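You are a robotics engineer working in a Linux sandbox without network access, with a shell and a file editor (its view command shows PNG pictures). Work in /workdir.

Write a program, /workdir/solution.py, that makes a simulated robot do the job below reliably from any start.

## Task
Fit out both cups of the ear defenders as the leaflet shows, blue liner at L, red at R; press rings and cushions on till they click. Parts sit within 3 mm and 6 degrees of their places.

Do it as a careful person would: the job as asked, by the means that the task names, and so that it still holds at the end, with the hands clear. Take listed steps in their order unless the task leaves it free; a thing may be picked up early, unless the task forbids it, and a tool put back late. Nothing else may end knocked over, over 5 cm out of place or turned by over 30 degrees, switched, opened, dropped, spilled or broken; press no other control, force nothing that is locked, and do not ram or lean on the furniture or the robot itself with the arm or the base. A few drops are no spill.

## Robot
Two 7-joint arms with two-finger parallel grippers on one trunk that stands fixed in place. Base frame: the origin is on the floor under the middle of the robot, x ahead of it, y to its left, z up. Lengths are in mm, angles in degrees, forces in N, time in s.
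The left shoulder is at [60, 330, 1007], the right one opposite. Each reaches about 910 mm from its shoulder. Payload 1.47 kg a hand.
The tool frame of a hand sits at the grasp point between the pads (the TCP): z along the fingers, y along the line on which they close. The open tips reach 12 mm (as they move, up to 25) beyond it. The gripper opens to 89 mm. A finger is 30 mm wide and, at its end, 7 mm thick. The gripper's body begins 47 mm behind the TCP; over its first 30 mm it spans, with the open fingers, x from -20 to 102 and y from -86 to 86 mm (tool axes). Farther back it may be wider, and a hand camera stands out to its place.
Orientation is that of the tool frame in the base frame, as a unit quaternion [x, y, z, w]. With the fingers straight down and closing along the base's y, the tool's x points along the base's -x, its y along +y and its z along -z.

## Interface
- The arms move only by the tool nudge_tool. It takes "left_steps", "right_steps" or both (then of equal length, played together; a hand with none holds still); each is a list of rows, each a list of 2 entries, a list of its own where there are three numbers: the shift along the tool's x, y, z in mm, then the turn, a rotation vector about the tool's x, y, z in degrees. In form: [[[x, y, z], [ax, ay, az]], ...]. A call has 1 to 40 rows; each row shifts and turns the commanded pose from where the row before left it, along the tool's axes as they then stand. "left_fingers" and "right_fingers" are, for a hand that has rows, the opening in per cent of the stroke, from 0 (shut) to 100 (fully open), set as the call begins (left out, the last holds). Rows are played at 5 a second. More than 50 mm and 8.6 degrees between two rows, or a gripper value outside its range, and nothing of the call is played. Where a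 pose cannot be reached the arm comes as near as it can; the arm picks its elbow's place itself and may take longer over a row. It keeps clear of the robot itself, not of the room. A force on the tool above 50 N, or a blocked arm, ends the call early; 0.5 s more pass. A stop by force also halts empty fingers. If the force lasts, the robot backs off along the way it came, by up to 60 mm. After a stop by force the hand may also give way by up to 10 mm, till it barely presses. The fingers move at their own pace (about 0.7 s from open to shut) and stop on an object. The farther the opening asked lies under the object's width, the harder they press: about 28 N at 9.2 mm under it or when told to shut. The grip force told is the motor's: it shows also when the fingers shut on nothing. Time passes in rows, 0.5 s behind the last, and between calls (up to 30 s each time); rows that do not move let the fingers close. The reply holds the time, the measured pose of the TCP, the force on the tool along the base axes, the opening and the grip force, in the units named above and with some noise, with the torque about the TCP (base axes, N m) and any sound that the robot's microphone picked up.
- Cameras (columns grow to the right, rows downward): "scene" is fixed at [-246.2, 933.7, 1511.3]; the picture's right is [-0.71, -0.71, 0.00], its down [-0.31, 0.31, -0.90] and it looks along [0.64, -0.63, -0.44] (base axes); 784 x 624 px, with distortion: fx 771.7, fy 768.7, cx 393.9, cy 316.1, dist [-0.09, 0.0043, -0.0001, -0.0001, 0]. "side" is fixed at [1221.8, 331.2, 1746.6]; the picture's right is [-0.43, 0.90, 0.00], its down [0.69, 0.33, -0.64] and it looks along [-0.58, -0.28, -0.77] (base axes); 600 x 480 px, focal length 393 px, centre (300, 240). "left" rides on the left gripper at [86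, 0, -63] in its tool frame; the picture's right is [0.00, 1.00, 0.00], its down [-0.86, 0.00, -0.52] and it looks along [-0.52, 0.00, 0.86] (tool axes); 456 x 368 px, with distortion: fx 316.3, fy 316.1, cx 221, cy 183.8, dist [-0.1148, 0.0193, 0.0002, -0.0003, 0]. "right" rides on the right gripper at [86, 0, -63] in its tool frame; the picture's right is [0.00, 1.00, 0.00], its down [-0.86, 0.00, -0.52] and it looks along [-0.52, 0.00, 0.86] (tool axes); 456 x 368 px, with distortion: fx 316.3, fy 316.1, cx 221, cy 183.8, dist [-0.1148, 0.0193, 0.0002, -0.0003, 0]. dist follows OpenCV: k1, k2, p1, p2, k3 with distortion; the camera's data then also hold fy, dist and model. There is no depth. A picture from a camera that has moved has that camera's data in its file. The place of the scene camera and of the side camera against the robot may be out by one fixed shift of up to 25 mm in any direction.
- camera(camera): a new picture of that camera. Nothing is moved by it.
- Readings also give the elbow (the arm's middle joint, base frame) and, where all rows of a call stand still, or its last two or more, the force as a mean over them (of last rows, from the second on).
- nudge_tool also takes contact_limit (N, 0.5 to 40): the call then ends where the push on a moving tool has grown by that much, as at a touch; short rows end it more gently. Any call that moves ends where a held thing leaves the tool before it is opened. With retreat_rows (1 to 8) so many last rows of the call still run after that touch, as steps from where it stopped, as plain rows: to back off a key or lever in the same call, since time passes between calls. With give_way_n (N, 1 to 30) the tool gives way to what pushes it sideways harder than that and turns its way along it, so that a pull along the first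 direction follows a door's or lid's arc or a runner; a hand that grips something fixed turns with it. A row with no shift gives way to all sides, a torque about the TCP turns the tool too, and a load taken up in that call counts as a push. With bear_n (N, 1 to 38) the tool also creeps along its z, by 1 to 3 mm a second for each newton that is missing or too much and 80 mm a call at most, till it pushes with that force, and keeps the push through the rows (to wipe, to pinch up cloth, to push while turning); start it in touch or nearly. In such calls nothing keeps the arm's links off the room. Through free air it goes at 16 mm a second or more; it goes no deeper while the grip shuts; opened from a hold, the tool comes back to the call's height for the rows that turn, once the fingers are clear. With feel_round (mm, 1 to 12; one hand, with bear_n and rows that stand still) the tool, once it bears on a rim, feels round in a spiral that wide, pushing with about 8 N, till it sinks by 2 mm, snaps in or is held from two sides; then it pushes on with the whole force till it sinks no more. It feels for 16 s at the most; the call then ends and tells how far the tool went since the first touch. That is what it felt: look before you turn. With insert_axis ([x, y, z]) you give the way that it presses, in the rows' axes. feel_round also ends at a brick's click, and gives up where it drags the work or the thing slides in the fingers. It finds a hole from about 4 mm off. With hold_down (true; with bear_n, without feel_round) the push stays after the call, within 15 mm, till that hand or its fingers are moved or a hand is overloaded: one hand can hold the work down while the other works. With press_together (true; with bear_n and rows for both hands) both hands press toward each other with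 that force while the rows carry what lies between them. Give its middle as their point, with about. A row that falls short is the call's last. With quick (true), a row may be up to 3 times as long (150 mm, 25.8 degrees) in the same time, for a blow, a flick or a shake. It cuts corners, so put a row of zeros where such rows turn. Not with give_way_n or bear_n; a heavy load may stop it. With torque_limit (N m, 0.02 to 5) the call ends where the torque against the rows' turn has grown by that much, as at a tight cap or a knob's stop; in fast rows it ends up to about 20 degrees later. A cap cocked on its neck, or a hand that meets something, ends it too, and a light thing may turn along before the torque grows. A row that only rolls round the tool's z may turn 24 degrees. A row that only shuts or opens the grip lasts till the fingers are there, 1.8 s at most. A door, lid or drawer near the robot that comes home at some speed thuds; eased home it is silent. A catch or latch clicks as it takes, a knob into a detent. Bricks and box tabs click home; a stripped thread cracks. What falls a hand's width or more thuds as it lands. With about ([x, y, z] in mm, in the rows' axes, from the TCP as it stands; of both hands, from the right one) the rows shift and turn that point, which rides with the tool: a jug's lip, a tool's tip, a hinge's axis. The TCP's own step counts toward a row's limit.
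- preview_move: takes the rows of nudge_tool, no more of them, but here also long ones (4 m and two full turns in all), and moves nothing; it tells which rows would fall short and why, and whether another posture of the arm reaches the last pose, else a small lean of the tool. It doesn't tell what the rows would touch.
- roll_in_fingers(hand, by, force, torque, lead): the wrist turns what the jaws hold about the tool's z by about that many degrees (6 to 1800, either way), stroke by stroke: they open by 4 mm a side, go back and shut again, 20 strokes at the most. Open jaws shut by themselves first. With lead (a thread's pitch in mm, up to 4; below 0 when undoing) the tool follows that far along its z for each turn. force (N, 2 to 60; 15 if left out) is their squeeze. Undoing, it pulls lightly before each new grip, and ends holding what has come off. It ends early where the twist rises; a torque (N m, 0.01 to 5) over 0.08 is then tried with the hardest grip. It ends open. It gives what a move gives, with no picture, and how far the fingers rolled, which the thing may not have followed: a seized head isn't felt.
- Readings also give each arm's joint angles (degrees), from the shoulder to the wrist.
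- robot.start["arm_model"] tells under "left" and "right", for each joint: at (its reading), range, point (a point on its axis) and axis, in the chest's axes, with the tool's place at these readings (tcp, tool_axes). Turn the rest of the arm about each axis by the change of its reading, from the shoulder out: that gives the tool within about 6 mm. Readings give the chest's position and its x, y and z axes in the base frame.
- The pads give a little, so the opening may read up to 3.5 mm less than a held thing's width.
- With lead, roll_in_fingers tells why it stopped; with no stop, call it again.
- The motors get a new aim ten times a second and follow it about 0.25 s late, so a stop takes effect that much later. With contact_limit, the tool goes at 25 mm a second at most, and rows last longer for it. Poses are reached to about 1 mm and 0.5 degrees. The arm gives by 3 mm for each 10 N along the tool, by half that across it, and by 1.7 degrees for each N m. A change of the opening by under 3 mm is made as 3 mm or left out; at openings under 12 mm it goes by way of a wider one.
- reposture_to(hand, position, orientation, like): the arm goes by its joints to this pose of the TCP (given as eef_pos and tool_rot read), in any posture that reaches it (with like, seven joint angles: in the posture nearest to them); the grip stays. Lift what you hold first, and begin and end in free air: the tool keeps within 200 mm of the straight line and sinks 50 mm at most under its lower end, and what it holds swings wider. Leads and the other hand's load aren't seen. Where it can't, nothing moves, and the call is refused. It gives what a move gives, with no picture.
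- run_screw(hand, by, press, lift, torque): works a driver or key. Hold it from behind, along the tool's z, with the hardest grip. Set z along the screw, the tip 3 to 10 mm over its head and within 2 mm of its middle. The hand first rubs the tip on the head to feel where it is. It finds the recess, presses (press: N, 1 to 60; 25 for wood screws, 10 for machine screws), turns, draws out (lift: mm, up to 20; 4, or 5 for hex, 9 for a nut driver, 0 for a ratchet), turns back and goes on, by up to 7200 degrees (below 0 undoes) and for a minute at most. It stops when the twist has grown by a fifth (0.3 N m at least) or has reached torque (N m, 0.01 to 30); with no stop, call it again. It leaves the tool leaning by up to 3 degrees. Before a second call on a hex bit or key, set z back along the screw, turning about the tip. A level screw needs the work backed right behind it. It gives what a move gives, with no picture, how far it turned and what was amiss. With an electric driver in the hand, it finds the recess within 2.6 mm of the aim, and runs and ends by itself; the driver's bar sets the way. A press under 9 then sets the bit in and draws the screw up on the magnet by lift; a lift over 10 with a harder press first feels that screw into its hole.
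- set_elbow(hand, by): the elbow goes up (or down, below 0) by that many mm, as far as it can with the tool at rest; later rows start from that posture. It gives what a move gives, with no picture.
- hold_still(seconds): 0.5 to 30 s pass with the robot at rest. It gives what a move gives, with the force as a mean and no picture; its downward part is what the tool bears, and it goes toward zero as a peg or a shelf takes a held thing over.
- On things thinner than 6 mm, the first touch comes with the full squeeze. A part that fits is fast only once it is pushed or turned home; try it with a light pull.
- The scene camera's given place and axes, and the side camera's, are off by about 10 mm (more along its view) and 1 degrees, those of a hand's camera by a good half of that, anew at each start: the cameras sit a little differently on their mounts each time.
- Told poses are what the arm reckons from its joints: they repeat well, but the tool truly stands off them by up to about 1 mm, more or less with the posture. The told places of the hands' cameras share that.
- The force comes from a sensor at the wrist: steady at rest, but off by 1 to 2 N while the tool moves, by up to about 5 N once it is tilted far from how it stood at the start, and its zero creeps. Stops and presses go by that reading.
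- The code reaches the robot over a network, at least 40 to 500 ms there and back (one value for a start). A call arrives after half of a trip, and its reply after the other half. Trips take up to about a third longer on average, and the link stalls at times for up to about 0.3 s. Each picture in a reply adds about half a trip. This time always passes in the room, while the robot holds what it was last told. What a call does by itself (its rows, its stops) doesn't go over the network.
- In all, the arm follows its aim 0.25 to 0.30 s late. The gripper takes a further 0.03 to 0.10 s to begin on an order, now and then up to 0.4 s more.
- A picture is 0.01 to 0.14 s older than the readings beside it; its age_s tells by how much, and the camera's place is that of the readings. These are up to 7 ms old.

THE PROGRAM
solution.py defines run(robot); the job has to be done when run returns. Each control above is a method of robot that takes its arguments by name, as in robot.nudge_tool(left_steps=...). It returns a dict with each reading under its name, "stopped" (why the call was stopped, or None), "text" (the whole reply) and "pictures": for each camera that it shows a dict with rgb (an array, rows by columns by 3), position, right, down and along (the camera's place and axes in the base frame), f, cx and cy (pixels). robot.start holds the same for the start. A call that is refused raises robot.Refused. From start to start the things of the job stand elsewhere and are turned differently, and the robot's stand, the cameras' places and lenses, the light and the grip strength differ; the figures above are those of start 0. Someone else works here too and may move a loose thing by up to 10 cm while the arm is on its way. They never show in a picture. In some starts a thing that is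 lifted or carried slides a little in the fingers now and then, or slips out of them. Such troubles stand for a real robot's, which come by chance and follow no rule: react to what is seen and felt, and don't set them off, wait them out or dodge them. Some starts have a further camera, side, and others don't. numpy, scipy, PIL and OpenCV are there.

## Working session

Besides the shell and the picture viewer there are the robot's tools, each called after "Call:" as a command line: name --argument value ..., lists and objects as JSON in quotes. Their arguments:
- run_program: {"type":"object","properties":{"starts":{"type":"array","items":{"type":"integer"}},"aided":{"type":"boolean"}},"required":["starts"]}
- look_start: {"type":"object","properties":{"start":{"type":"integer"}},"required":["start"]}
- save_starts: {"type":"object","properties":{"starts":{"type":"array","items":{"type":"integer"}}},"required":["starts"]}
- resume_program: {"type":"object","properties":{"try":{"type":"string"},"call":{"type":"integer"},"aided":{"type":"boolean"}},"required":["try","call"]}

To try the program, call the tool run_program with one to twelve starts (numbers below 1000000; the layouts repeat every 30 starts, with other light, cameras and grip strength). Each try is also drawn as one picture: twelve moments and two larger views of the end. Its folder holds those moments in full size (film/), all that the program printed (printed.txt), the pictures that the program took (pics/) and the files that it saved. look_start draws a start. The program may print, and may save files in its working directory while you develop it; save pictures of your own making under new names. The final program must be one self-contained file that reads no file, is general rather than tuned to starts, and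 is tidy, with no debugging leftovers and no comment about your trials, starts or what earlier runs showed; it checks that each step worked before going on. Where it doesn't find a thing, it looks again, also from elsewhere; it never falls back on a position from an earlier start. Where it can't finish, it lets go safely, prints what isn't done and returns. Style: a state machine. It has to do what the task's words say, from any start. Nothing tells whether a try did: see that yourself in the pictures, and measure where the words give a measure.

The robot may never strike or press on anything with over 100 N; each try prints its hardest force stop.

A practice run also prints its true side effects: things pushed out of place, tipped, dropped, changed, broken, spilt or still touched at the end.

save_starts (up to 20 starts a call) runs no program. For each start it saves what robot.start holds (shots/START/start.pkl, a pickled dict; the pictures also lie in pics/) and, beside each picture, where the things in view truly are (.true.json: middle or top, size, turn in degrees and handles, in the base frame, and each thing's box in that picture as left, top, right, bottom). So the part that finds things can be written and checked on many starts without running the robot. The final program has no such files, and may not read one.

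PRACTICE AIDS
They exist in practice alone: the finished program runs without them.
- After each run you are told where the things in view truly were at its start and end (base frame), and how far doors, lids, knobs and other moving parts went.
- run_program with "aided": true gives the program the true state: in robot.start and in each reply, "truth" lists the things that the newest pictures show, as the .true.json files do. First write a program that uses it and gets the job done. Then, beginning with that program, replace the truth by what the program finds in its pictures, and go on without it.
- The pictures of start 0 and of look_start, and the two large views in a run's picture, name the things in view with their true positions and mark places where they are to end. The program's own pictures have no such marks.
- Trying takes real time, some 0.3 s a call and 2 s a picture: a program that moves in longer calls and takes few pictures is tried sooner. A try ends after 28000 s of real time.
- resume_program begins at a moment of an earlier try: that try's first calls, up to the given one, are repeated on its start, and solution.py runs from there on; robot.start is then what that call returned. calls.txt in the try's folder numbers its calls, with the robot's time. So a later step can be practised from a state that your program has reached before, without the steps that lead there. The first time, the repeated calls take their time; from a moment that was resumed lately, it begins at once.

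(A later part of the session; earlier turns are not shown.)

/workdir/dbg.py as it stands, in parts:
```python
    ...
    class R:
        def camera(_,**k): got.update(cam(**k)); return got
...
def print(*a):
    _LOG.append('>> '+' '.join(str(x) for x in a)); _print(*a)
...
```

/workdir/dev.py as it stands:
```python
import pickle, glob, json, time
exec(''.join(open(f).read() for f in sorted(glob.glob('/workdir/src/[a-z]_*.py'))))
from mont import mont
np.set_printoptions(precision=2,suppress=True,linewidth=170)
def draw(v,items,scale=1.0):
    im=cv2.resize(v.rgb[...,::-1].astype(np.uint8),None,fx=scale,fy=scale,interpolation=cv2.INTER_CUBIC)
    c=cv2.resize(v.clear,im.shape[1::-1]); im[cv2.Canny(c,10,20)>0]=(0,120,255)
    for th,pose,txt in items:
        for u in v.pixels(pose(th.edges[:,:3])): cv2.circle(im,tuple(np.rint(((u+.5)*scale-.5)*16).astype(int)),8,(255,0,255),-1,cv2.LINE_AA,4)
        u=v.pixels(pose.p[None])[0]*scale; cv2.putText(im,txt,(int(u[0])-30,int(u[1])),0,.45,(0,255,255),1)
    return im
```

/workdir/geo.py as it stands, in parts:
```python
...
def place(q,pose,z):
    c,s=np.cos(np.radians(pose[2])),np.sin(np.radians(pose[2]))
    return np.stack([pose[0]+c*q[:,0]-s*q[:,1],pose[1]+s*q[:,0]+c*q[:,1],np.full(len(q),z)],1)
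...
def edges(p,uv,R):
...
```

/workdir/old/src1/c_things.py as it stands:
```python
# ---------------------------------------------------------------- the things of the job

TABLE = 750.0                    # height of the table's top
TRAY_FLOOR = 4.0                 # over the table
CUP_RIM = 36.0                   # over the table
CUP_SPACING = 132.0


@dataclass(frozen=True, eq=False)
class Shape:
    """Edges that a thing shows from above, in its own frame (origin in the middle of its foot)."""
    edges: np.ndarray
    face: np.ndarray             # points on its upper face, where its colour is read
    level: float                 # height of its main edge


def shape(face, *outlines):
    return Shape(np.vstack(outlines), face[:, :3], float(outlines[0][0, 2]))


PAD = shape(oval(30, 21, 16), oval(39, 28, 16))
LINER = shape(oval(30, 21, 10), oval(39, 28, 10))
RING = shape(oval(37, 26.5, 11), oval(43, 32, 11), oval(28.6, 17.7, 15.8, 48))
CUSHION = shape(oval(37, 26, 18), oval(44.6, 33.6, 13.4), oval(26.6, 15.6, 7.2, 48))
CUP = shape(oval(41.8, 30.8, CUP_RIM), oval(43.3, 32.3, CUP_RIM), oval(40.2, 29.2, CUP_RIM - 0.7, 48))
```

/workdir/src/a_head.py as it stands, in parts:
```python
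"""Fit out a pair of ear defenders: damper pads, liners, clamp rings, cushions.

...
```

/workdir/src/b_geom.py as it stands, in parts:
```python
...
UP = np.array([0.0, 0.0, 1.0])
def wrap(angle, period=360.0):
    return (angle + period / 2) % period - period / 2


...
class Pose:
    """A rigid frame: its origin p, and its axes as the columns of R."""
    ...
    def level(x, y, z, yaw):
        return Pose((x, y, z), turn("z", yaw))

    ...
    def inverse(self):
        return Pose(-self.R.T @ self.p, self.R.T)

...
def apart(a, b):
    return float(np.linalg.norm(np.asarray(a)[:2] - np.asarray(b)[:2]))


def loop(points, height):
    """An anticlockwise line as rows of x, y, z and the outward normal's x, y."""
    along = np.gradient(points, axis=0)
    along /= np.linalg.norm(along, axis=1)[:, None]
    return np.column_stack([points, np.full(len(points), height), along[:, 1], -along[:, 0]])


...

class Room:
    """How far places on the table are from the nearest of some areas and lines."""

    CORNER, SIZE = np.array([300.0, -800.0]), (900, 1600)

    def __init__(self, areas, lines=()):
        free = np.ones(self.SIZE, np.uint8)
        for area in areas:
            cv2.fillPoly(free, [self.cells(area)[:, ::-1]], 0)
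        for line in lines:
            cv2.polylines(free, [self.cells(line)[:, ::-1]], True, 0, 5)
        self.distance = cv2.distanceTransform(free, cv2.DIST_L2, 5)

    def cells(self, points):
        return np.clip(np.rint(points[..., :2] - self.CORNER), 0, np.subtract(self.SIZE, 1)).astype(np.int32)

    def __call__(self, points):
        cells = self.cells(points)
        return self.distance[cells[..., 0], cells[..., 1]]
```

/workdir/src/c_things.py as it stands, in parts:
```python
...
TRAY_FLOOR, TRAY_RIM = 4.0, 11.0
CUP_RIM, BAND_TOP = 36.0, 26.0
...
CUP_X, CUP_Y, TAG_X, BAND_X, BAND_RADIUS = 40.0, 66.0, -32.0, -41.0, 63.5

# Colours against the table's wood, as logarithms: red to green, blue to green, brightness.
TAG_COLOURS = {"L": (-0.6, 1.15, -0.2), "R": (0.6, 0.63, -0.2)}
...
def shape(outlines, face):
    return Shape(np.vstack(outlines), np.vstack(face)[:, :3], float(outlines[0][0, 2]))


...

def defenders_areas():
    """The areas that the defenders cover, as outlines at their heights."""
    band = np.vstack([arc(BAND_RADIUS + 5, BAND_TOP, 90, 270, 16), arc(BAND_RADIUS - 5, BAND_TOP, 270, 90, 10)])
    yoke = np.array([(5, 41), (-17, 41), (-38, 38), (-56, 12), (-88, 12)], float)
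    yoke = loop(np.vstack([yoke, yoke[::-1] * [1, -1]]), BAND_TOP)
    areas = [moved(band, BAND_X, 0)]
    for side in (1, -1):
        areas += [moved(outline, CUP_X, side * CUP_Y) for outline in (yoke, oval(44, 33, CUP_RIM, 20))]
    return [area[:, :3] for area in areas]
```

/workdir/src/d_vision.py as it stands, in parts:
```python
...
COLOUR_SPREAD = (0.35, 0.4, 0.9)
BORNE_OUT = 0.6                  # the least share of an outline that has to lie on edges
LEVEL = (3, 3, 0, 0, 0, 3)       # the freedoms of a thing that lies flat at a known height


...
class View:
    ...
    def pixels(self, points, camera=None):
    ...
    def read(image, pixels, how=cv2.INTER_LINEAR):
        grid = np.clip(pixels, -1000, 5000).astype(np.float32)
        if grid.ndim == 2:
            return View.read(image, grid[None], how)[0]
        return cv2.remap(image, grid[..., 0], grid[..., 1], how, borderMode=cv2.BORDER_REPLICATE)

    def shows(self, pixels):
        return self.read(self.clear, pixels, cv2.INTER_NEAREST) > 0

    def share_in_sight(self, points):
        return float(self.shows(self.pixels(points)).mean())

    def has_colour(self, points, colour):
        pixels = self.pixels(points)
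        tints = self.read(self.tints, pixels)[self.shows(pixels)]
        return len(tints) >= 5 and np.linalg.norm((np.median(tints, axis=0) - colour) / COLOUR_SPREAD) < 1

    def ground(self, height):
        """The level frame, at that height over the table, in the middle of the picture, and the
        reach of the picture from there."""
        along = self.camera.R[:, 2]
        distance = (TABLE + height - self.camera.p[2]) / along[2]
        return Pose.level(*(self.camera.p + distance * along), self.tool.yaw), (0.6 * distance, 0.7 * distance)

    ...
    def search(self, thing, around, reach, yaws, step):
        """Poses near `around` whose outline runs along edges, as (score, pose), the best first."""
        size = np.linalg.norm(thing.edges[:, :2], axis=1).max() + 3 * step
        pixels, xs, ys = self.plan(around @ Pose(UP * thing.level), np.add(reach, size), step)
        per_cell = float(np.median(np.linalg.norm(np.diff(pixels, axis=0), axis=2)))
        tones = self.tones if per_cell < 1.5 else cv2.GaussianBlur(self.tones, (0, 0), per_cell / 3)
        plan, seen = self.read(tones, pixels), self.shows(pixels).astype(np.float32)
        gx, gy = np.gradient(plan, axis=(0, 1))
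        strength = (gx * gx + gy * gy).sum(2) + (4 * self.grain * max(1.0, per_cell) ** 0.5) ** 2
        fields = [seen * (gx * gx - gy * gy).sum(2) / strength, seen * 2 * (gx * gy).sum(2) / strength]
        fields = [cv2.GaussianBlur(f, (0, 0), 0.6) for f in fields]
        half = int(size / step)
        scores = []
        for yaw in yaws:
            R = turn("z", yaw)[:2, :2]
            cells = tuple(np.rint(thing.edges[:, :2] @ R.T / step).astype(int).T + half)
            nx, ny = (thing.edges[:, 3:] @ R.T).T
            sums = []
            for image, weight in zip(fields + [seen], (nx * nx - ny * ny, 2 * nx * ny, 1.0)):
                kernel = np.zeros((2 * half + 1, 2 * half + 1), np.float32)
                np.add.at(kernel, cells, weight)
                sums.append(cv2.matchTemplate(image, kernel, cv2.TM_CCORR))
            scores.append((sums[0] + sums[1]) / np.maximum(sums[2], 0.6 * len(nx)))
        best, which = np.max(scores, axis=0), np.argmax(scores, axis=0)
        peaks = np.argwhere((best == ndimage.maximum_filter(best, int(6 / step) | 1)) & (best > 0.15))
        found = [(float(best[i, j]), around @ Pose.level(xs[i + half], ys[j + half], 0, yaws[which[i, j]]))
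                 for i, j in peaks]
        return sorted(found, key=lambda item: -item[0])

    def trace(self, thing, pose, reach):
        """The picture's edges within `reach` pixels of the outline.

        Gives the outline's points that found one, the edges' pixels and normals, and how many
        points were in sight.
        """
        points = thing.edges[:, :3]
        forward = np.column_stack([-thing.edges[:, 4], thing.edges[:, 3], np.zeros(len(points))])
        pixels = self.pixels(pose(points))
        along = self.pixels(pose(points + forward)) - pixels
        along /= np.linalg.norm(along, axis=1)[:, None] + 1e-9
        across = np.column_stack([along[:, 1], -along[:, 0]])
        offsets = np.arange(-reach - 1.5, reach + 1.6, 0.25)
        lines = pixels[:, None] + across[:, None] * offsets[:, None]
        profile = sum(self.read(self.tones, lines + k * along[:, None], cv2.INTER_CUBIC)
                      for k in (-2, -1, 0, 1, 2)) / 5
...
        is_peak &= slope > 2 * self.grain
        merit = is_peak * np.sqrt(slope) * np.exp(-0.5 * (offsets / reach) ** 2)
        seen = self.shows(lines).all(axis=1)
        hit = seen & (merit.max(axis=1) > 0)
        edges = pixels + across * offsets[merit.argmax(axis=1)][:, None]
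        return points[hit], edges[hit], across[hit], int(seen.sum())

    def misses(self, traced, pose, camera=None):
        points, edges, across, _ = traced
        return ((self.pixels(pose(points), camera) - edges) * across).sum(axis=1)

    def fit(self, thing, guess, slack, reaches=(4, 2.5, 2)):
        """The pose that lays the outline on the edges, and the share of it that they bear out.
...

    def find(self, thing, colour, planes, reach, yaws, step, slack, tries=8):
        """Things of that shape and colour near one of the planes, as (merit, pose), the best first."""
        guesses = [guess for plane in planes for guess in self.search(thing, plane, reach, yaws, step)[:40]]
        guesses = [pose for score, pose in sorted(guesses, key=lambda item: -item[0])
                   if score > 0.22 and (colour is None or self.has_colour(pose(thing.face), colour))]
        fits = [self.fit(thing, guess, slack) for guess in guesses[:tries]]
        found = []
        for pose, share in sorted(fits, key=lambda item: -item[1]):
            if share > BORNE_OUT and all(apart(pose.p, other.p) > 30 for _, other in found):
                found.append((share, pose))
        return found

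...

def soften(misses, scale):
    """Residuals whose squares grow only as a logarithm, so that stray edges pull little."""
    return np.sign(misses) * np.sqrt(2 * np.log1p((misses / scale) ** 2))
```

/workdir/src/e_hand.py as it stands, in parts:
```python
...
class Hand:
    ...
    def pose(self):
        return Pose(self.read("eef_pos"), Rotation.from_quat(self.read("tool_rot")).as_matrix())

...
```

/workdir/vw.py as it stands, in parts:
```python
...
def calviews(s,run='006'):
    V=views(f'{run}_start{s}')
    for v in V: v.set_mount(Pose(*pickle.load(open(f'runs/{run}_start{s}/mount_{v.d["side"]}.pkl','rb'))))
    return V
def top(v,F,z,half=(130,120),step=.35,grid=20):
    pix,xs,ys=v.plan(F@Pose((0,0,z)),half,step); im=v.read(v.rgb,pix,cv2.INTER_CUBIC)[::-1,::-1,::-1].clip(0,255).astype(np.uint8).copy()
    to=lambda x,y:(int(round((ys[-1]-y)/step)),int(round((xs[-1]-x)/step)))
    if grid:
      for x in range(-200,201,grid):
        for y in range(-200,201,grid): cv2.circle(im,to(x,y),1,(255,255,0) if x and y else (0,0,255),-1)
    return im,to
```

View /workdir/view/a.png

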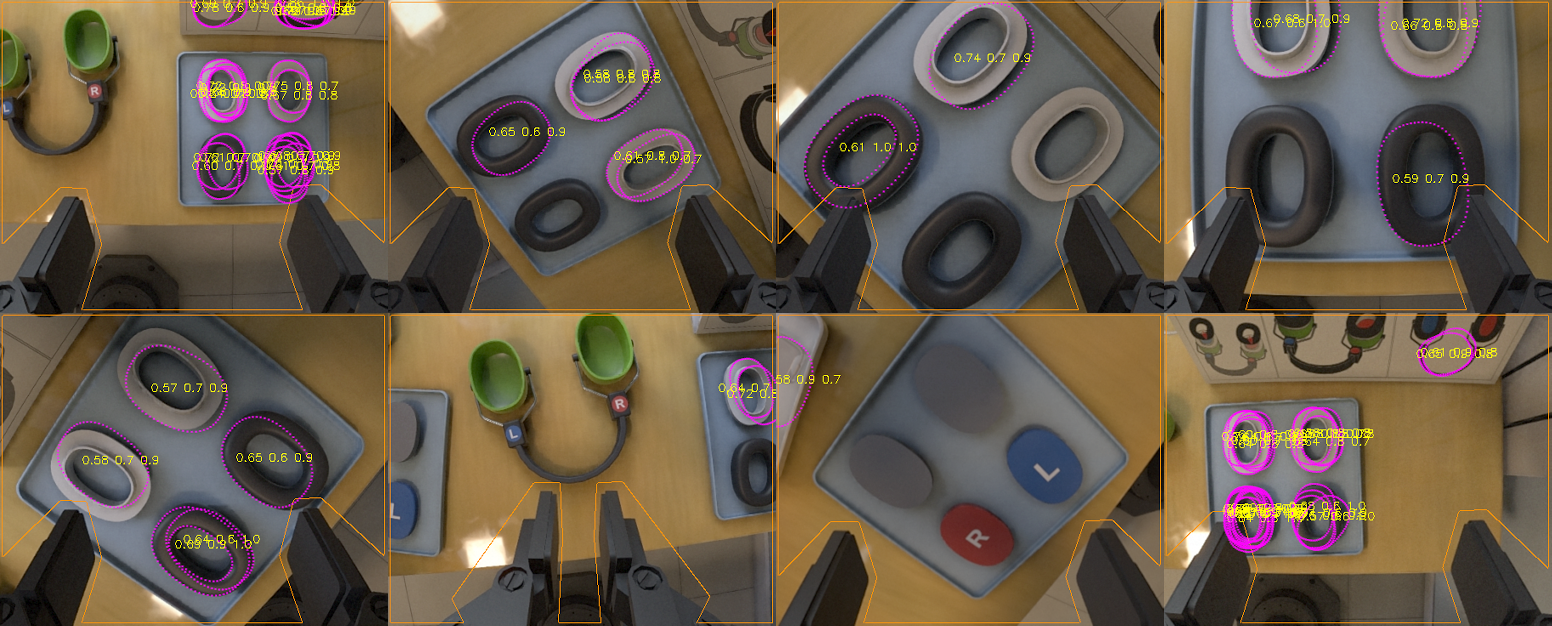

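```bash
cd /workdir && python3 - <<'E'
s=open('src/b_geom.py').read()
a=s.index('def loop('); b=s.index('class Room')
s=s[:a]+'''def loop(points, height, wall=0.0, rounding=0.0):
    """An edge that runs anticlockwise round a body.

    Its rows hold x, y, z, the outward normal's x and y, the depth of the wall under the edge and
    the radius to which the edge is rounded.
    """
    along = np.gradient(points, axis=0)
    along /= np.linalg.norm(along, axis=1)[:, None]
    ones = np.ones(len(points))
    return np.column_stack([points, height * ones, along[:, 1], -along[:, 0], wall * ones, rounding * ones])


def oval(half_length, half_width, height, count=72, power=2.4, hole=False, **profile):
    """The outline that cups and parts share: a superellipse, long along x."""
    t = (np.arange(-1, count + 1) + 0.5) * 2 * np.pi / count * (-1 if hole else 1)
    ray = np.column_stack([np.cos(t), np.sin(t)])
    ray /= (np.abs(ray) ** power).sum(axis=1, keepdims=True) ** (1 / power)
    return loop(ray * [half_length, half_width], height, **profile)[1:-1]


def arc(radius, height, first=0.0, last=345.0, count=24, **profile):
    t = np.radians(np.linspace(first, last, count))
    return loop(radius * np.column_stack([np.cos(t), np.sin(t)]), height, **profile)


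def moved(edge, x, y, z=0.0):
    return edge + [x, y, z, 0, 0, 0, 0]


'''+s[b:]
open('src/b_geom.py','w').write(s)
s=open('src/d_vision.py').read()
s=s.replace("nx, ny = (thing.edges[:, 3:] @ R.T).T","nx, ny = (thing.edges[:, 3:5] @ R.T).T")
s=s.replace('''    def trace(self''','''    def contour(self, thing, pose):
        """Where the thing's edges show from here: of a wall that faces the camera it is the foot."""
        points, (wall, rounding) = thing.edges[:, :3], thing.edges[:, 5:].T[..., None]
        outward = np.column_stack([thing.edges[:, 3:5], np.zeros(len(points))])
        ray = pose.inverse()(self.camera.p) - points
        slant = np.arctan2((ray * outward).sum(axis=1), ray[:, 2])[:, None]
        return points + rounding * (outward * (np.cos(slant) - 1) - UP * np.sin(slant)) - UP * wall * (slant > 0)

    def trace(self''')
s=s.replace('''        points = thing.edges[:, :3]
        forward''','''        points = self.contour(thing, pose)
        forward''')
open('src/d_vision.py','w').write(s)
s=open('dev.py').read()
s=s.replace("v.pixels(pose(th.edges[:,:3]))","v.pixels(pose(v.contour(th,pose)))")
open('dev.py','w').write(s)
E
cat > t7.py <<'E'
from vw import *
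mk={'ear cushion':(lambda x:shape([oval(x[0],x[1],x[2],rounding=x[3]),oval(x[4],x[5],x[6],48,hole=True,rounding=x[7])],[oval(1,1,1)]),[44.8,33.8,10,8,26.6,15.6,9,8]),
 'clamp ring':(lambda x:shape([oval(x[0],x[1],x[2],wall=x[3]),oval(x[4],x[5],x[6],48,hole=True)],[oval(1,1,1)]),[43,32,11,5,28.6,17.7,15.8]),
 'damper pad':(lambda x:shape([oval(x[0],x[1],x[2],wall=x[3])],[oval(1,1,1)]),[39,28,16,16]),
 'cup liner':(lambda x:shape([oval(x[0],x[1],x[2],wall=x[3])],[oval(1,1,1)]),[39,28,10,10])}
VV={s:calviews(s) for s in (0,12,14,22)}
for name,(f,x0) in mk.items():
  for s,V in VV.items():
    vs=V[1:7] if name[:3] in('ear','cla') else V[9:15]
    T=[Pose.level(*t['centre'][:2],754,t['yaw']+90) for t in V[vs[0].index-1].d['truth'] if t['name']==name]
    x=np.r_[x0,np.zeros(3*len(T))]; n=len(x0)
    P=lambda x,j:T[j]@Pose.level(x[n+3*j],x[n+3*j+1],0,x[n+3*j+2])
    for reach in (4,3,2,2):
        th=f(x); obs=[]
        for v in vs:
            for j in range(len(T)):
                tr=v.trace(th,P(x,j),reach); c=v.contour(th,P(x,j)); idx=[np.argmin(np.linalg.norm(c-p,axis=1)) for p in tr[0]]
                obs.append((v,j,idx,tr))
        def res(x):
            th=f(x); return np.concatenate([v.misses((v.contour(th,P(x,j))[idx],*tr[1:]),P(x,j)) for v,j,idx,tr in obs])
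        x=least_squares(lambda x:np.r_[soften(res(x),reach/4),(x[:n]-x0)/2],x,max_nfev=6).x
    print(name,s,x[:n].round(1),'med',np.median(np.abs(res(x))).round(2),'good',round((np.abs(res(x))<1).sum()/sum(o[3][3] for o in obs),2),x[n:].round(1))
E
python3 t7.py
```

```text
ear cushion 0 [44.7 33.6 11.1  9.6 26.7 15.6  9.2 13.2] med 0.26 good 0.92 [ 0.1 -0.5 -0.1 -0.2 -0.3 -0.2]
ear cushion 12 [44.6 33.6 11.2  9.5 26.6 15.5  9.3 12. ] med 0.27 good 0.89 [ 0.3 -0.5  0.2 -0.1 -0.2  0.4]
ear cushion 14 [44.8 33.7 10.5  8.6 26.7 15.6  8.4 11.3] med 0.27 good 0.91 [ 0.1  0.4 -0.1 -0.9  0.5 -0.3]
ear cushion 22 [44.6 33.5 11.2  9.6 26.5 15.4  9.   8.5] med 0.42 good 0.85 [ 0.6 -0.5 -0.2  0.4 -0.3 -0.3]
clamp ring 0 [43.  32.1 10.8  0.6 28.7 17.7 15.8] med 0.25 good 0.99 [-0.2 -0.7  0.1 -0.3 -0.4  0.1]
clamp ring 12 [43.  32.1 11.   0.6 28.6 17.6 16.1] med 0.24 good 1.0 [-0.   0.4  0.4 -0.5  0.8  0.2]
clamp ring 14 [43.2 32.3  9.9  0.3 28.7 17.7 15.1] med 0.25 good 0.99 [ 0.  -0.  -0.3  0.   0.  -0.5]
clamp ring 22 [43.2 32.3 10.4  0.2 28.6 17.6 15.5] med 0.26 good 0.95 [ 0.4 -0.7 -0.7  0.2 -0.6 -1. ]
damper pad 0 [38.9 28.  17.3  8.5] med 0.27 good 0.92 [-0.   0.6  0.2  0.9  0.5 -0.1]
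damper pad 12 [38.9 28.  16.8 17.8] med 0.48 good 0.7 [ 1.2  1.  -1.5  0.2  0.8 -0.4]
damper pad 14 [38.9 28.  17.3  8.8] med 0.25 good 0.91 [-0.   1.3  0.4  1.4  0.7  0.5]
damper pad 22 [39.  28.  16.9  9.2] med 0.25 good 0.9 [ 0.5 -1.8 -1.   0.1 -2.  -0.9]
cup liner 0 [38.5 27.5 10.5  5.1] med 0.29 good 0.92 [ 1.2 -0.4  0.2  0.1 -0.4  0.1]
cup liner 12 [38.7 27.5 10.5  4.3] med 0.27 good 0.96 [-0.   2.  -0.4  1.   2.1 -1.3]
cup liner 14 [38.6 27.5 10.5  4.1] med 0.26 good 0.95 [ 1.1 -0.   1.2 -0.9 -0.3  0.6]
cup liner 22 [38.7 27.6  9.8  5.5] med 0.26 good 0.93 [-0.2 -0.2 -0.5  0.2  0.2 -0.9]
```

```bash
cd /workdir && python3 - <<'E'
s=open('src/d_vision.py').read()
a=s.index('    def contour('); b=s.index('    def misses(')
s=s[:a]+'''    def contours(self, thing, pose):
        """Where the thing's edges show from here, and again with the foot of each wall in sight."""
        points, (wall, rounding) = thing.edges[:, :3], thing.edges[:, 5:].T[..., None]
        outward = np.column_stack([thing.edges[:, 3:5], np.zeros(len(points))])
        ray = pose.inverse()(self.camera.p) - points
        slant = np.arctan2((ray * outward).sum(axis=1), ray[:, 2])[:, None]
        points = points + rounding * (outward * (np.cos(slant) - 1) - UP * np.sin(slant))
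        return np.stack([points, points - UP * wall * (slant > 0)])

    def trace(self, thing, pose, reach):
        """The picture's edges within `reach` pixels of the outline.

        Gives the outline's points that found one, the edges' pixels and normals, and how many
        points were in sight.
        """
        points = self.contours(thing, pose)
        count = points.shape[1]
        forward = np.column_stack([-thing.edges[:, 4], thing.edges[:, 3], np.zeros(count)])
        pixels = self.pixels(pose(points)).reshape(-1, 2)
        along = self.pixels(pose(points + forward)).reshape(-1, 2) - pixels
        along /= np.linalg.norm(along, axis=1)[:, None] + 1e-9
        across = np.column_stack([along[:, 1], -along[:, 0]])
        offsets = np.arange(-reach - 1.5, reach + 1.6, 0.25)
        lines = pixels[:, None] + across[:, None] * offsets[:, None]
        profile = sum(self.read(self.tones, lines + k * along[:, None], cv2.INTER_CUBIC)
                      for k in (-2, -1, 0, 1, 2)) / 5
        slope = 4 * np.linalg.norm(ndimage.gaussian_filter1d(profile, 2, axis=1, order=1), axis=2)
        is_peak = (slope == ndimage.maximum_filter(slope, (1, 5))) & (np.abs(offsets) <= reach)
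        is_peak &= slope > 2 * self.grain
        merit = is_peak * np.sqrt(slope) * np.exp(-0.5 * (offsets / reach) ** 2)
        edges = pixels + across * offsets[merit.argmax(axis=1)][:, None]
        merit = merit.max(axis=1).reshape(2, count)
        seen = self.shows(lines).all(axis=1).reshape(2, count).all(axis=0)
        hits = (merit.argmax(axis=0) * count + np.arange(count))[seen & merit.any(axis=0)]
        return points.reshape(-1, 3)[hits], edges[hits], across[hits], int(seen.sum())

'''+s[b:]
a=s.index('    def has_colour('); b=s.index('    def ground(')
s=s[:a]+'''    def colour_share(self, points, colour):
        """How evenly the points are coloured, from 0 to 1; 0 unless it is in about that colour."""
        pixels = self.pixels(points)
        tints = self.read(self.tints, pixels)[self.shows(pixels)]
        if len(tints) < 5:
            return 0.0
        middle = np.median(tints, axis=0)
        if np.linalg.norm((middle - colour) / COLOUR_SPREAD) > 1:
            return 0.0
        return float(np.mean(np.linalg.norm((tints - middle) / FACE_SPREAD, axis=1) < 1))

'''+s[b:]
a=s.index('    def find('); b=s.index('def soften(')
s=s[:a]+'''    def find(self, thing, planes, reach, yaws, step, slack, tries=6):
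        """Such things near one of the planes, as (merit, pose), the best first.

        The merit runs from 0, for the poorest likeness that passes, to 1.
        """
        def colour(pose):
            return 1.0 if thing.colour is None else self.colour_share(pose(thing.face), thing.colour)

        guesses = [(score * colour(pose), pose) for plane in planes
                   for score, pose in self.search(thing, plane, reach, yaws, step)[:40]]
        fits = [self.fit(thing, pose, slack) for score, pose in best_first(guesses)[:tries] if score > 0.18]
        found = [((share * colour(pose) - thing.least) / (1 - thing.least), pose) for pose, share in fits]
        return distinct([item for item in found if item[0] > 0])

    def find_near(self, thing, guesses, reach, slack):
        """The thing's pose within `reach` and a few degrees of one of the guesses, or None."""
        found = self.find(thing, guesses, (reach, reach), range(-9, 10, 3), 0.8, slack, 4)
        return found[0][1] if found else None

    def parts(self, heights=(2,)):
        """All parts that lie flat in the picture, as (kind, pose)."""
        planes, reach = [self.ground(height)[0] for height in heights], self.ground(0)[1]
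        found = [(merit, pose, kind) for kind in KINDS for merit, pose in self.find(
            kind.shape, planes, reach, range(-90, 90, 6), max(1.0, reach[0] / 150), NEARLY_LEVEL, 6 * len(planes))]
        return [(kind, pose) for _, pose, kind in distinct(found)]

    def trays(self):
        plane, reach = self.ground(0)
        return [pose for _, pose in self.find(TRAY, [plane], reach, range(-44, 46, 2), 2.0, LEVEL)]


def best_first(found):
    return sorted(found, key=lambda item: -item[0])


def distinct(found):
    """Of finds that begin with a merit and a pose, the best at each place."""
    kept = []
    for item in best_first(found):
        if all(apart(item[1].p, other[1].p) > 35 for other in kept):
            kept.append(item)
    return kept


'''+s[b:]
s=s.replace("return sorted(found, key=lambda item: -item[0])\n\n    def contours","return best_first(found)\n\n    def contours")
s=s.replace('''BORNE_OUT = 0.6                  # the least share of an outline that has to lie on edges
LEVEL = (3, 3, 0, 0, 0, 3)       # the freedoms of a thing that lies flat at a known height
''','''FACE_SPREAD = (0.25, 0.3, 0.5)

# How far a guess may be off: along, and about, the thing's x, y and z.
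LEVEL = (3, 3, 0, 0, 0, 3)
NEARLY_LEVEL = (3, 3, 2, 1, 1, 5)
FREE = (3, 3, 3, 4, 4, 4)
''')
open('src/d_vision.py','w').write(s)

s=open('src/c_things.py').read()
a=s.index('# Colours against'); b=s.index('def defenders_areas')
s=s[:a]+'''# Colours are told against the table's wood, as logarithms: red to green, blue to green, brightness.
TAG_COLOURS = {"L": (-0.6, 1.15, -0.2), "R": (0.6, 0.63, -0.2)}
TAG = arc(7.5, BAND_TOP)[:, :3]


class Shape:
    """What a thing shows from above, in its own frame (origin in the middle of its foot).

    Its colour is read on the face's points; least is the likeness that a find has to reach.
    """

    def __init__(self, edges, least, face=(), colour=None):
        self.edges, self.least, self.colour = np.vstack(edges), least, colour
        self.face = np.vstack(face)[:, :3] if len(face) else None
        self.level = float(self.edges[0, 2])


def liner_shape(colour):
    return Shape([oval(38.7, 27.6, 10, wall=10)], 0.55, [oval(35, 24, 10, 36), oval(27, 19, 10, 36)], colour)


PAD_SHAPE = Shape([oval(38.9, 28, 16, wall=16)], 0.75,
                  [oval(35, 24, 16, 24), oval(25, 16, 16, 24), oval(12, 7, 16, 24)], (-0.26, 0.72, -0.2))
RING_SHAPE = Shape([oval(43, 32.1, 10.8), oval(28.6, 17.7, 15.7, 48, hole=True)], 0.7,
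                   [oval(39, 28, 11, 36), oval(36, 25, 11, 36)], (-0.21, 0.63, 0.45))
CUSHION_SHAPE = Shape([oval(44.7, 33.6, 11, rounding=9.5), oval(26.6, 15.6, 9, 48, hole=True, rounding=11)], 0.5,
                      [oval(40, 29, 17, 36), oval(33, 22, 17, 36)], (-0.21, 0.65, -0.9))
CUP = Shape([oval(43.3, 32.3, CUP_RIM), oval(40.2, 29.2, CUP_RIM - 0.7, 48, hole=True)], 0.5)
TRAY = Shape([oval(110, 110, TRAY_RIM - 1, 120, power=20, wall=10)], 0.55,
             [oval(100, 100, TRAY_FLOOR, power=20)], (-0.38, 0.78, 0.25))


@dataclass(frozen=True, eq=False)
class Kind:
    """A kind of part, and how it is handled."""
    name: str
    shape: Shape
    length: float
    width: float
    height: float
    seat: float                  # height of its foot when it is home
    hold: float                  # height of the finger tips over its foot in the grip
    squeeze: float               # how far the opening asked lies under its width
    clicks: bool = False         # it has a hole, is pressed beside that, and clicks home

    @property
    def outline(self):
        return oval(self.length / 2, self.width / 2, self.height, 36)[:, :3]


PAD = Kind("damper pad", PAD_SHAPE, 78, 56, 16, seat=4, hold=5, squeeze=14)
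BLUE_LINER = Kind("blue liner", liner_shape((-0.78, 1.3, -0.55)), 78, 56, 10, seat=20, hold=2.5, squeeze=11)
RED_LINER = Kind("red liner", liner_shape((0.83, 0.58, -0.55)), 78, 56, 10, seat=20, hold=2.5, squeeze=11)
RING = Kind("clamp ring", RING_SHAPE, 86, 64, 15.5, seat=30.2, hold=3, squeeze=10, clicks=True)
CUSHION = Kind("cushion", CUSHION_SHAPE, 90, 68, 18, seat=41, hold=4, squeeze=12, clicks=True)
KINDS = (PAD, BLUE_LINER, RED_LINER, RING, CUSHION)

# The leaflet's steps, in its order.
STEPS = ((PAD, "L"), (PAD, "R"), (BLUE_LINER, "L"), (RED_LINER, "R"),
         (RING, "L"), (RING, "R"), (CUSHION, "L"), (CUSHION, "R"))


def cup_top(kind):
    """What a cup shows from above when that kind of part was the last to go in."""
    return Shape([moved(kind.shape.edges, 0, 0, kind.seat)], 0.5) if kind and kind.clicks else CUP


def defenders_shape(tops):
    """tops tells the cups' shapes by their side: 1 (toward the frame's y) or -1."""
    band = (arc(BAND_RADIUS + 4.5, BAND_TOP, 98, 262, 40, wall=BAND_TOP),
            arc(BAND_RADIUS - 4.5, BAND_TOP, 262, 98, 40, wall=BAND_TOP))
    return Shape([moved(top.edges, CUP_X, side * CUP_Y) for side, top in tops.items()]
                 + [moved(arc(9.5, BAND_TOP), TAG_X, side * CUP_Y) for side in tops]
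                 + [moved(edge, BAND_X, 0) for edge in band], 0.5)


'''+s[b:]
open('src/c_things.py','w').write(s)
s=open('dev.py').read()
s=s.replace("v.contour(th,pose)","v.contours(th,pose).reshape(-1,3)")
open('dev.py','w').write(s)
E
cat > t6.py <<'E'
from vw import *
NM={'damper pad':(PAD,),'cup liner':(BLUE_LINER,RED_LINER),'clamp ring':(RING,),'ear cushion':(CUSHION,)}
DS=defenders_shape({1:CUP,-1:CUP})
for s in (0,12,14,22):
    V=calviews(s)
    for i in (0,4,7,8,12,15,16):
        v=V[i]; t0=time.time(); P=v.parts(); t1=time.time()-t0; out=[]; used=set()
        for t in v.d['truth']:
            if t['name'] in NM:
                k=NM[t['name']][0]; T=Pose.level(*t['centre'][:2],754,t['yaw']+90); vis=v.share_in_sight(T(k.outline))
                m=[(j,p) for j,(kk,p) in enumerate(P) if kk in NM[t['name']] and apart(p.p,T.p)<10]
                if m: used.add(m[0][0]); p=m[0][1]; out.append(f"{t['name'].split()[1][:3]} {apart(p.p,T.p):.1f},{p.p[2]-754:.0f}")
                elif vis>.7: out.append(f"MISS {t['name']} {vis:.1f}")
        out+=[f'FALSE {k.name} {p.p.round()}' for j,(k,p) in enumerate(P) if j not in used]
        if i in(0,7,8,15,16):
            out+=[f'tray {p.p[:2].round()} {p.yaw:.1f}' for p in v.trays()]
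            t0=time.time(); pl,re=v.ground(0); f=v.find(DS,[pl],re,range(0,360,3),2.0,LEVEL); 
            out+=[f'DEF {m:.2f} {p((-13,0,0))[:2].round()} {wrap(p.yaw-90):.1f} {time.time()-t0:.1f}s' for m,p in f]
        print(s,i,' | '.join(out))
    print([(t['centre'][:2],t['yaw']) for v in (V[15],V[16]) for t in v.d['truth'] if t['name'] in('ear defenders',)])
E
python3 t6.py
```

```text
0 0 rin 0.3,-0 | cus 0.2,1 | rin 0.4,-0 | cus 0.3,1 | FALSE damper pad [ 882. -445.  754.] | tray [ 698. -368.] 0.1 | DEF 0.50 [760. -75.] -81.7 0.9s | DEF 0.48 [865. -60.] 98.3 0.9s | DEF 0.07 [ 883. -192.] 97.4 0.9s
0 4 rin 1.3,0 | cus 0.9,0 | rin 0.7,0 | cus 0.5,0
0 7 lin 2.6,-1 | pad 1.8,-2 | rin 1.5,1 | cus 2.6,-1 | DEF 0.80 [758. -76.] -81.8 0.7s | DEF 0.78 [864. -61.] 98.3 0.7s | DEF 0.00 [831.  74.] 106.0 0.7s
0 8 pad 1.1,-0 | lin 1.4,-3 | pad 1.5,-2 | lin 0.4,-3 | FALSE cushion [439. 169. 753.] | tray [712. 199.] -11.3
0 12 pad 1.1,1 | lin 1.6,0 | pad 1.8,-0 | lin 0.5,-1
0 15 pad 1.7,-0 | lin 0.7,0 | pad 0.6,1 | lin 1.5,-2 | tray [713. 198.] -11.1 | DEF 0.66 [864. -59.] 98.7 0.6s | DEF 0.52 [759. -75.] -81.3 0.6s | DEF 0.16 [ 776. -204.] -83.4 0.6s | DEF 0.11 [ 884. -189.] 99.1 0.6s
0 16 rin 1.4,-1 | DEF 0.70 [759. -75.] -81.8 0.6s | DEF 0.67 [864. -60.] 98.2 0.6s | DEF 0.11 [ 777. -206.] -82.0 0.6s
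[([758.0, -75.0], -82.0), ([758.0, -75.0], -82.0)]
12 0 rin 0.9,0 | cus 0.9,2 | rin 1.2,-1 | cus 0.6,-1 | tray [ 647. -174.] 2.1
12 4 rin 0.4,0 | cus 0.7,-0 | rin 1.0,0 | cus 0.4,-0
12 7 rin 0.4,-0 | cus 1.6,-3 | rin 0.7,0 | cus 0.9,-0 | tray [ 647. -175.] 2.0 | DEF 0.40 [649.   0.] -19.7 0.6s | DEF 0.23 [809.  56.] 160.5 0.6s | DEF 0.20 [685.  98.] 159.2 0.6s
12 8 pad 1.6,1 | lin 2.1,-0 | pad 1.4,0 | lin 1.9,0 | FALSE damper pad [860. 376. 753.] | tray [667. 406.] -0.1 | DEF 0.51 [646.   0.] -20.0 0.8s | DEF 0.23 [683. 101.] 159.3 0.8s
12 12 pad 1.9,1 | lin 2.0,1 | pad 1.7,0 | lin 2.5,0
12 15 rin 3.5,3 | cus 3.4,-0 | FALSE cushion [ 698. -222.  747.] | tray [ 644. -172.] 1.5 | DEF 0.52 [685. 101.] 159.8 0.8s | DEF 0.27 [648.   1.] -20.1 0.8s
12 16 DEF 0.51 [810.  55.] 159.9 0.6s | DEF 0.39 [686. 101.] 159.6 0.6s | DEF 0.28 [773. -45.] -20.5 0.6s | DEF 0.22 [649.   1.] -20.4 0.6s
[([685.0, 100.0], 160.0), ([685.0, 100.0], 160.0)]
14 0 rin 0.4,0 | cus 0.6,1 | rin 0.8,0 | cus 1.1,1 | FALSE damper pad [ 881. -445.  755.] | tray [ 701. -351.] 3.7 | DEF 0.20 [710. -74.] -0.4 0.8s
14 4 rin 0.7,0 | cus 0.3,-0 | rin 0.6,1 | cus 1.0,0
14 7 lin 9.0,-1 | rin 1.7,1 | cus 2.4,-2 | DEF 0.67 [708. -72.] -0.9 0.6s | DEF 0.31 [840. -74.] -0.8 0.6s | DEF 0.21 [710.  34.] 179.1 0.6s
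14 8 pad 1.7,1 | lin 0.5,-0 | pad 1.6,-1 | lin 1.3,-2 | tray [703. 220.] 6.5
14 12 pad 1.6,1 | lin 1.1,-1 | pad 1.8,-0 | lin 0.4,0
14 15 pad 4.0,-0 | lin 2.4,-1 | pad 2.5,-0 | lin 4.4,-1 | tray [699. 222.] 6.9 | tray [694. 259.] 7.1 | DEF 0.60 [710. -71.] 0.4 0.6s | DEF 0.43 [842. -71.] 0.1 0.6s | DEF 0.18 [709.  34.] -179.5 0.6s
14 16 DEF 0.54 [708. -71.] -0.9 0.6s | DEF 0.26 [710.  35.] 178.9 0.6s | DEF 0.14 [838. -76.] -2.9 0.6s | DEF 0.02 [841.  33.] 179.9 0.6s
[([709.0, -72.0], -1.0), ([709.0, -72.0], -1.0)]
22 0 rin 0.9,-0 | cus 1.2,1 | rin 0.8,-0 | cus 0.3,-1 | tray [ 651. -183.] 0.6
22 4 rin 1.0,1 | cus 0.6,-0 | rin 0.2,1 | cus 0.4,-0
22 7 rin 0.3,0 | cus 0.5,-1 | rin 0.4,-0 | cus 1.1,-2 | tray [ 651. -182.] 0.3
22 8 pad 1.1,-1 | lin 0.2,-1 | pad 1.4,-1 | lin 0.7,-2 | tray [682. 355.] -1.1 | DEF 0.60 [678.  95.] -12.4 0.8s | DEF 0.30 [701. 199.] 167.6 0.8s
22 12 pad 2.5,1 | lin 0.6,-0 | pad 2.9,-0 | lin 0.7,-1
22 15 rin 4.0,4 | cus 4.6,0 | tray [ 644. -181.] 0.1 | DEF 0.52 [682.  95.] -12.2 0.8s | DEF 0.37 [705. 199.] 167.3 0.8s | DEF 0.01 [552. 125.] -12.6 0.8s
22 16 DEF 0.38 [705. 199.] 167.2 0.6s | DEF 0.30 [809.  65.] -14.6 0.6s | DEF 0.27 [682.  96.] -12.5 0.6s | DEF 0.16 [834. 170.] 167.3 0.6s
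[([681.0, 96.0], -12.0), ([681.0, 96.0], -12.0)]
```

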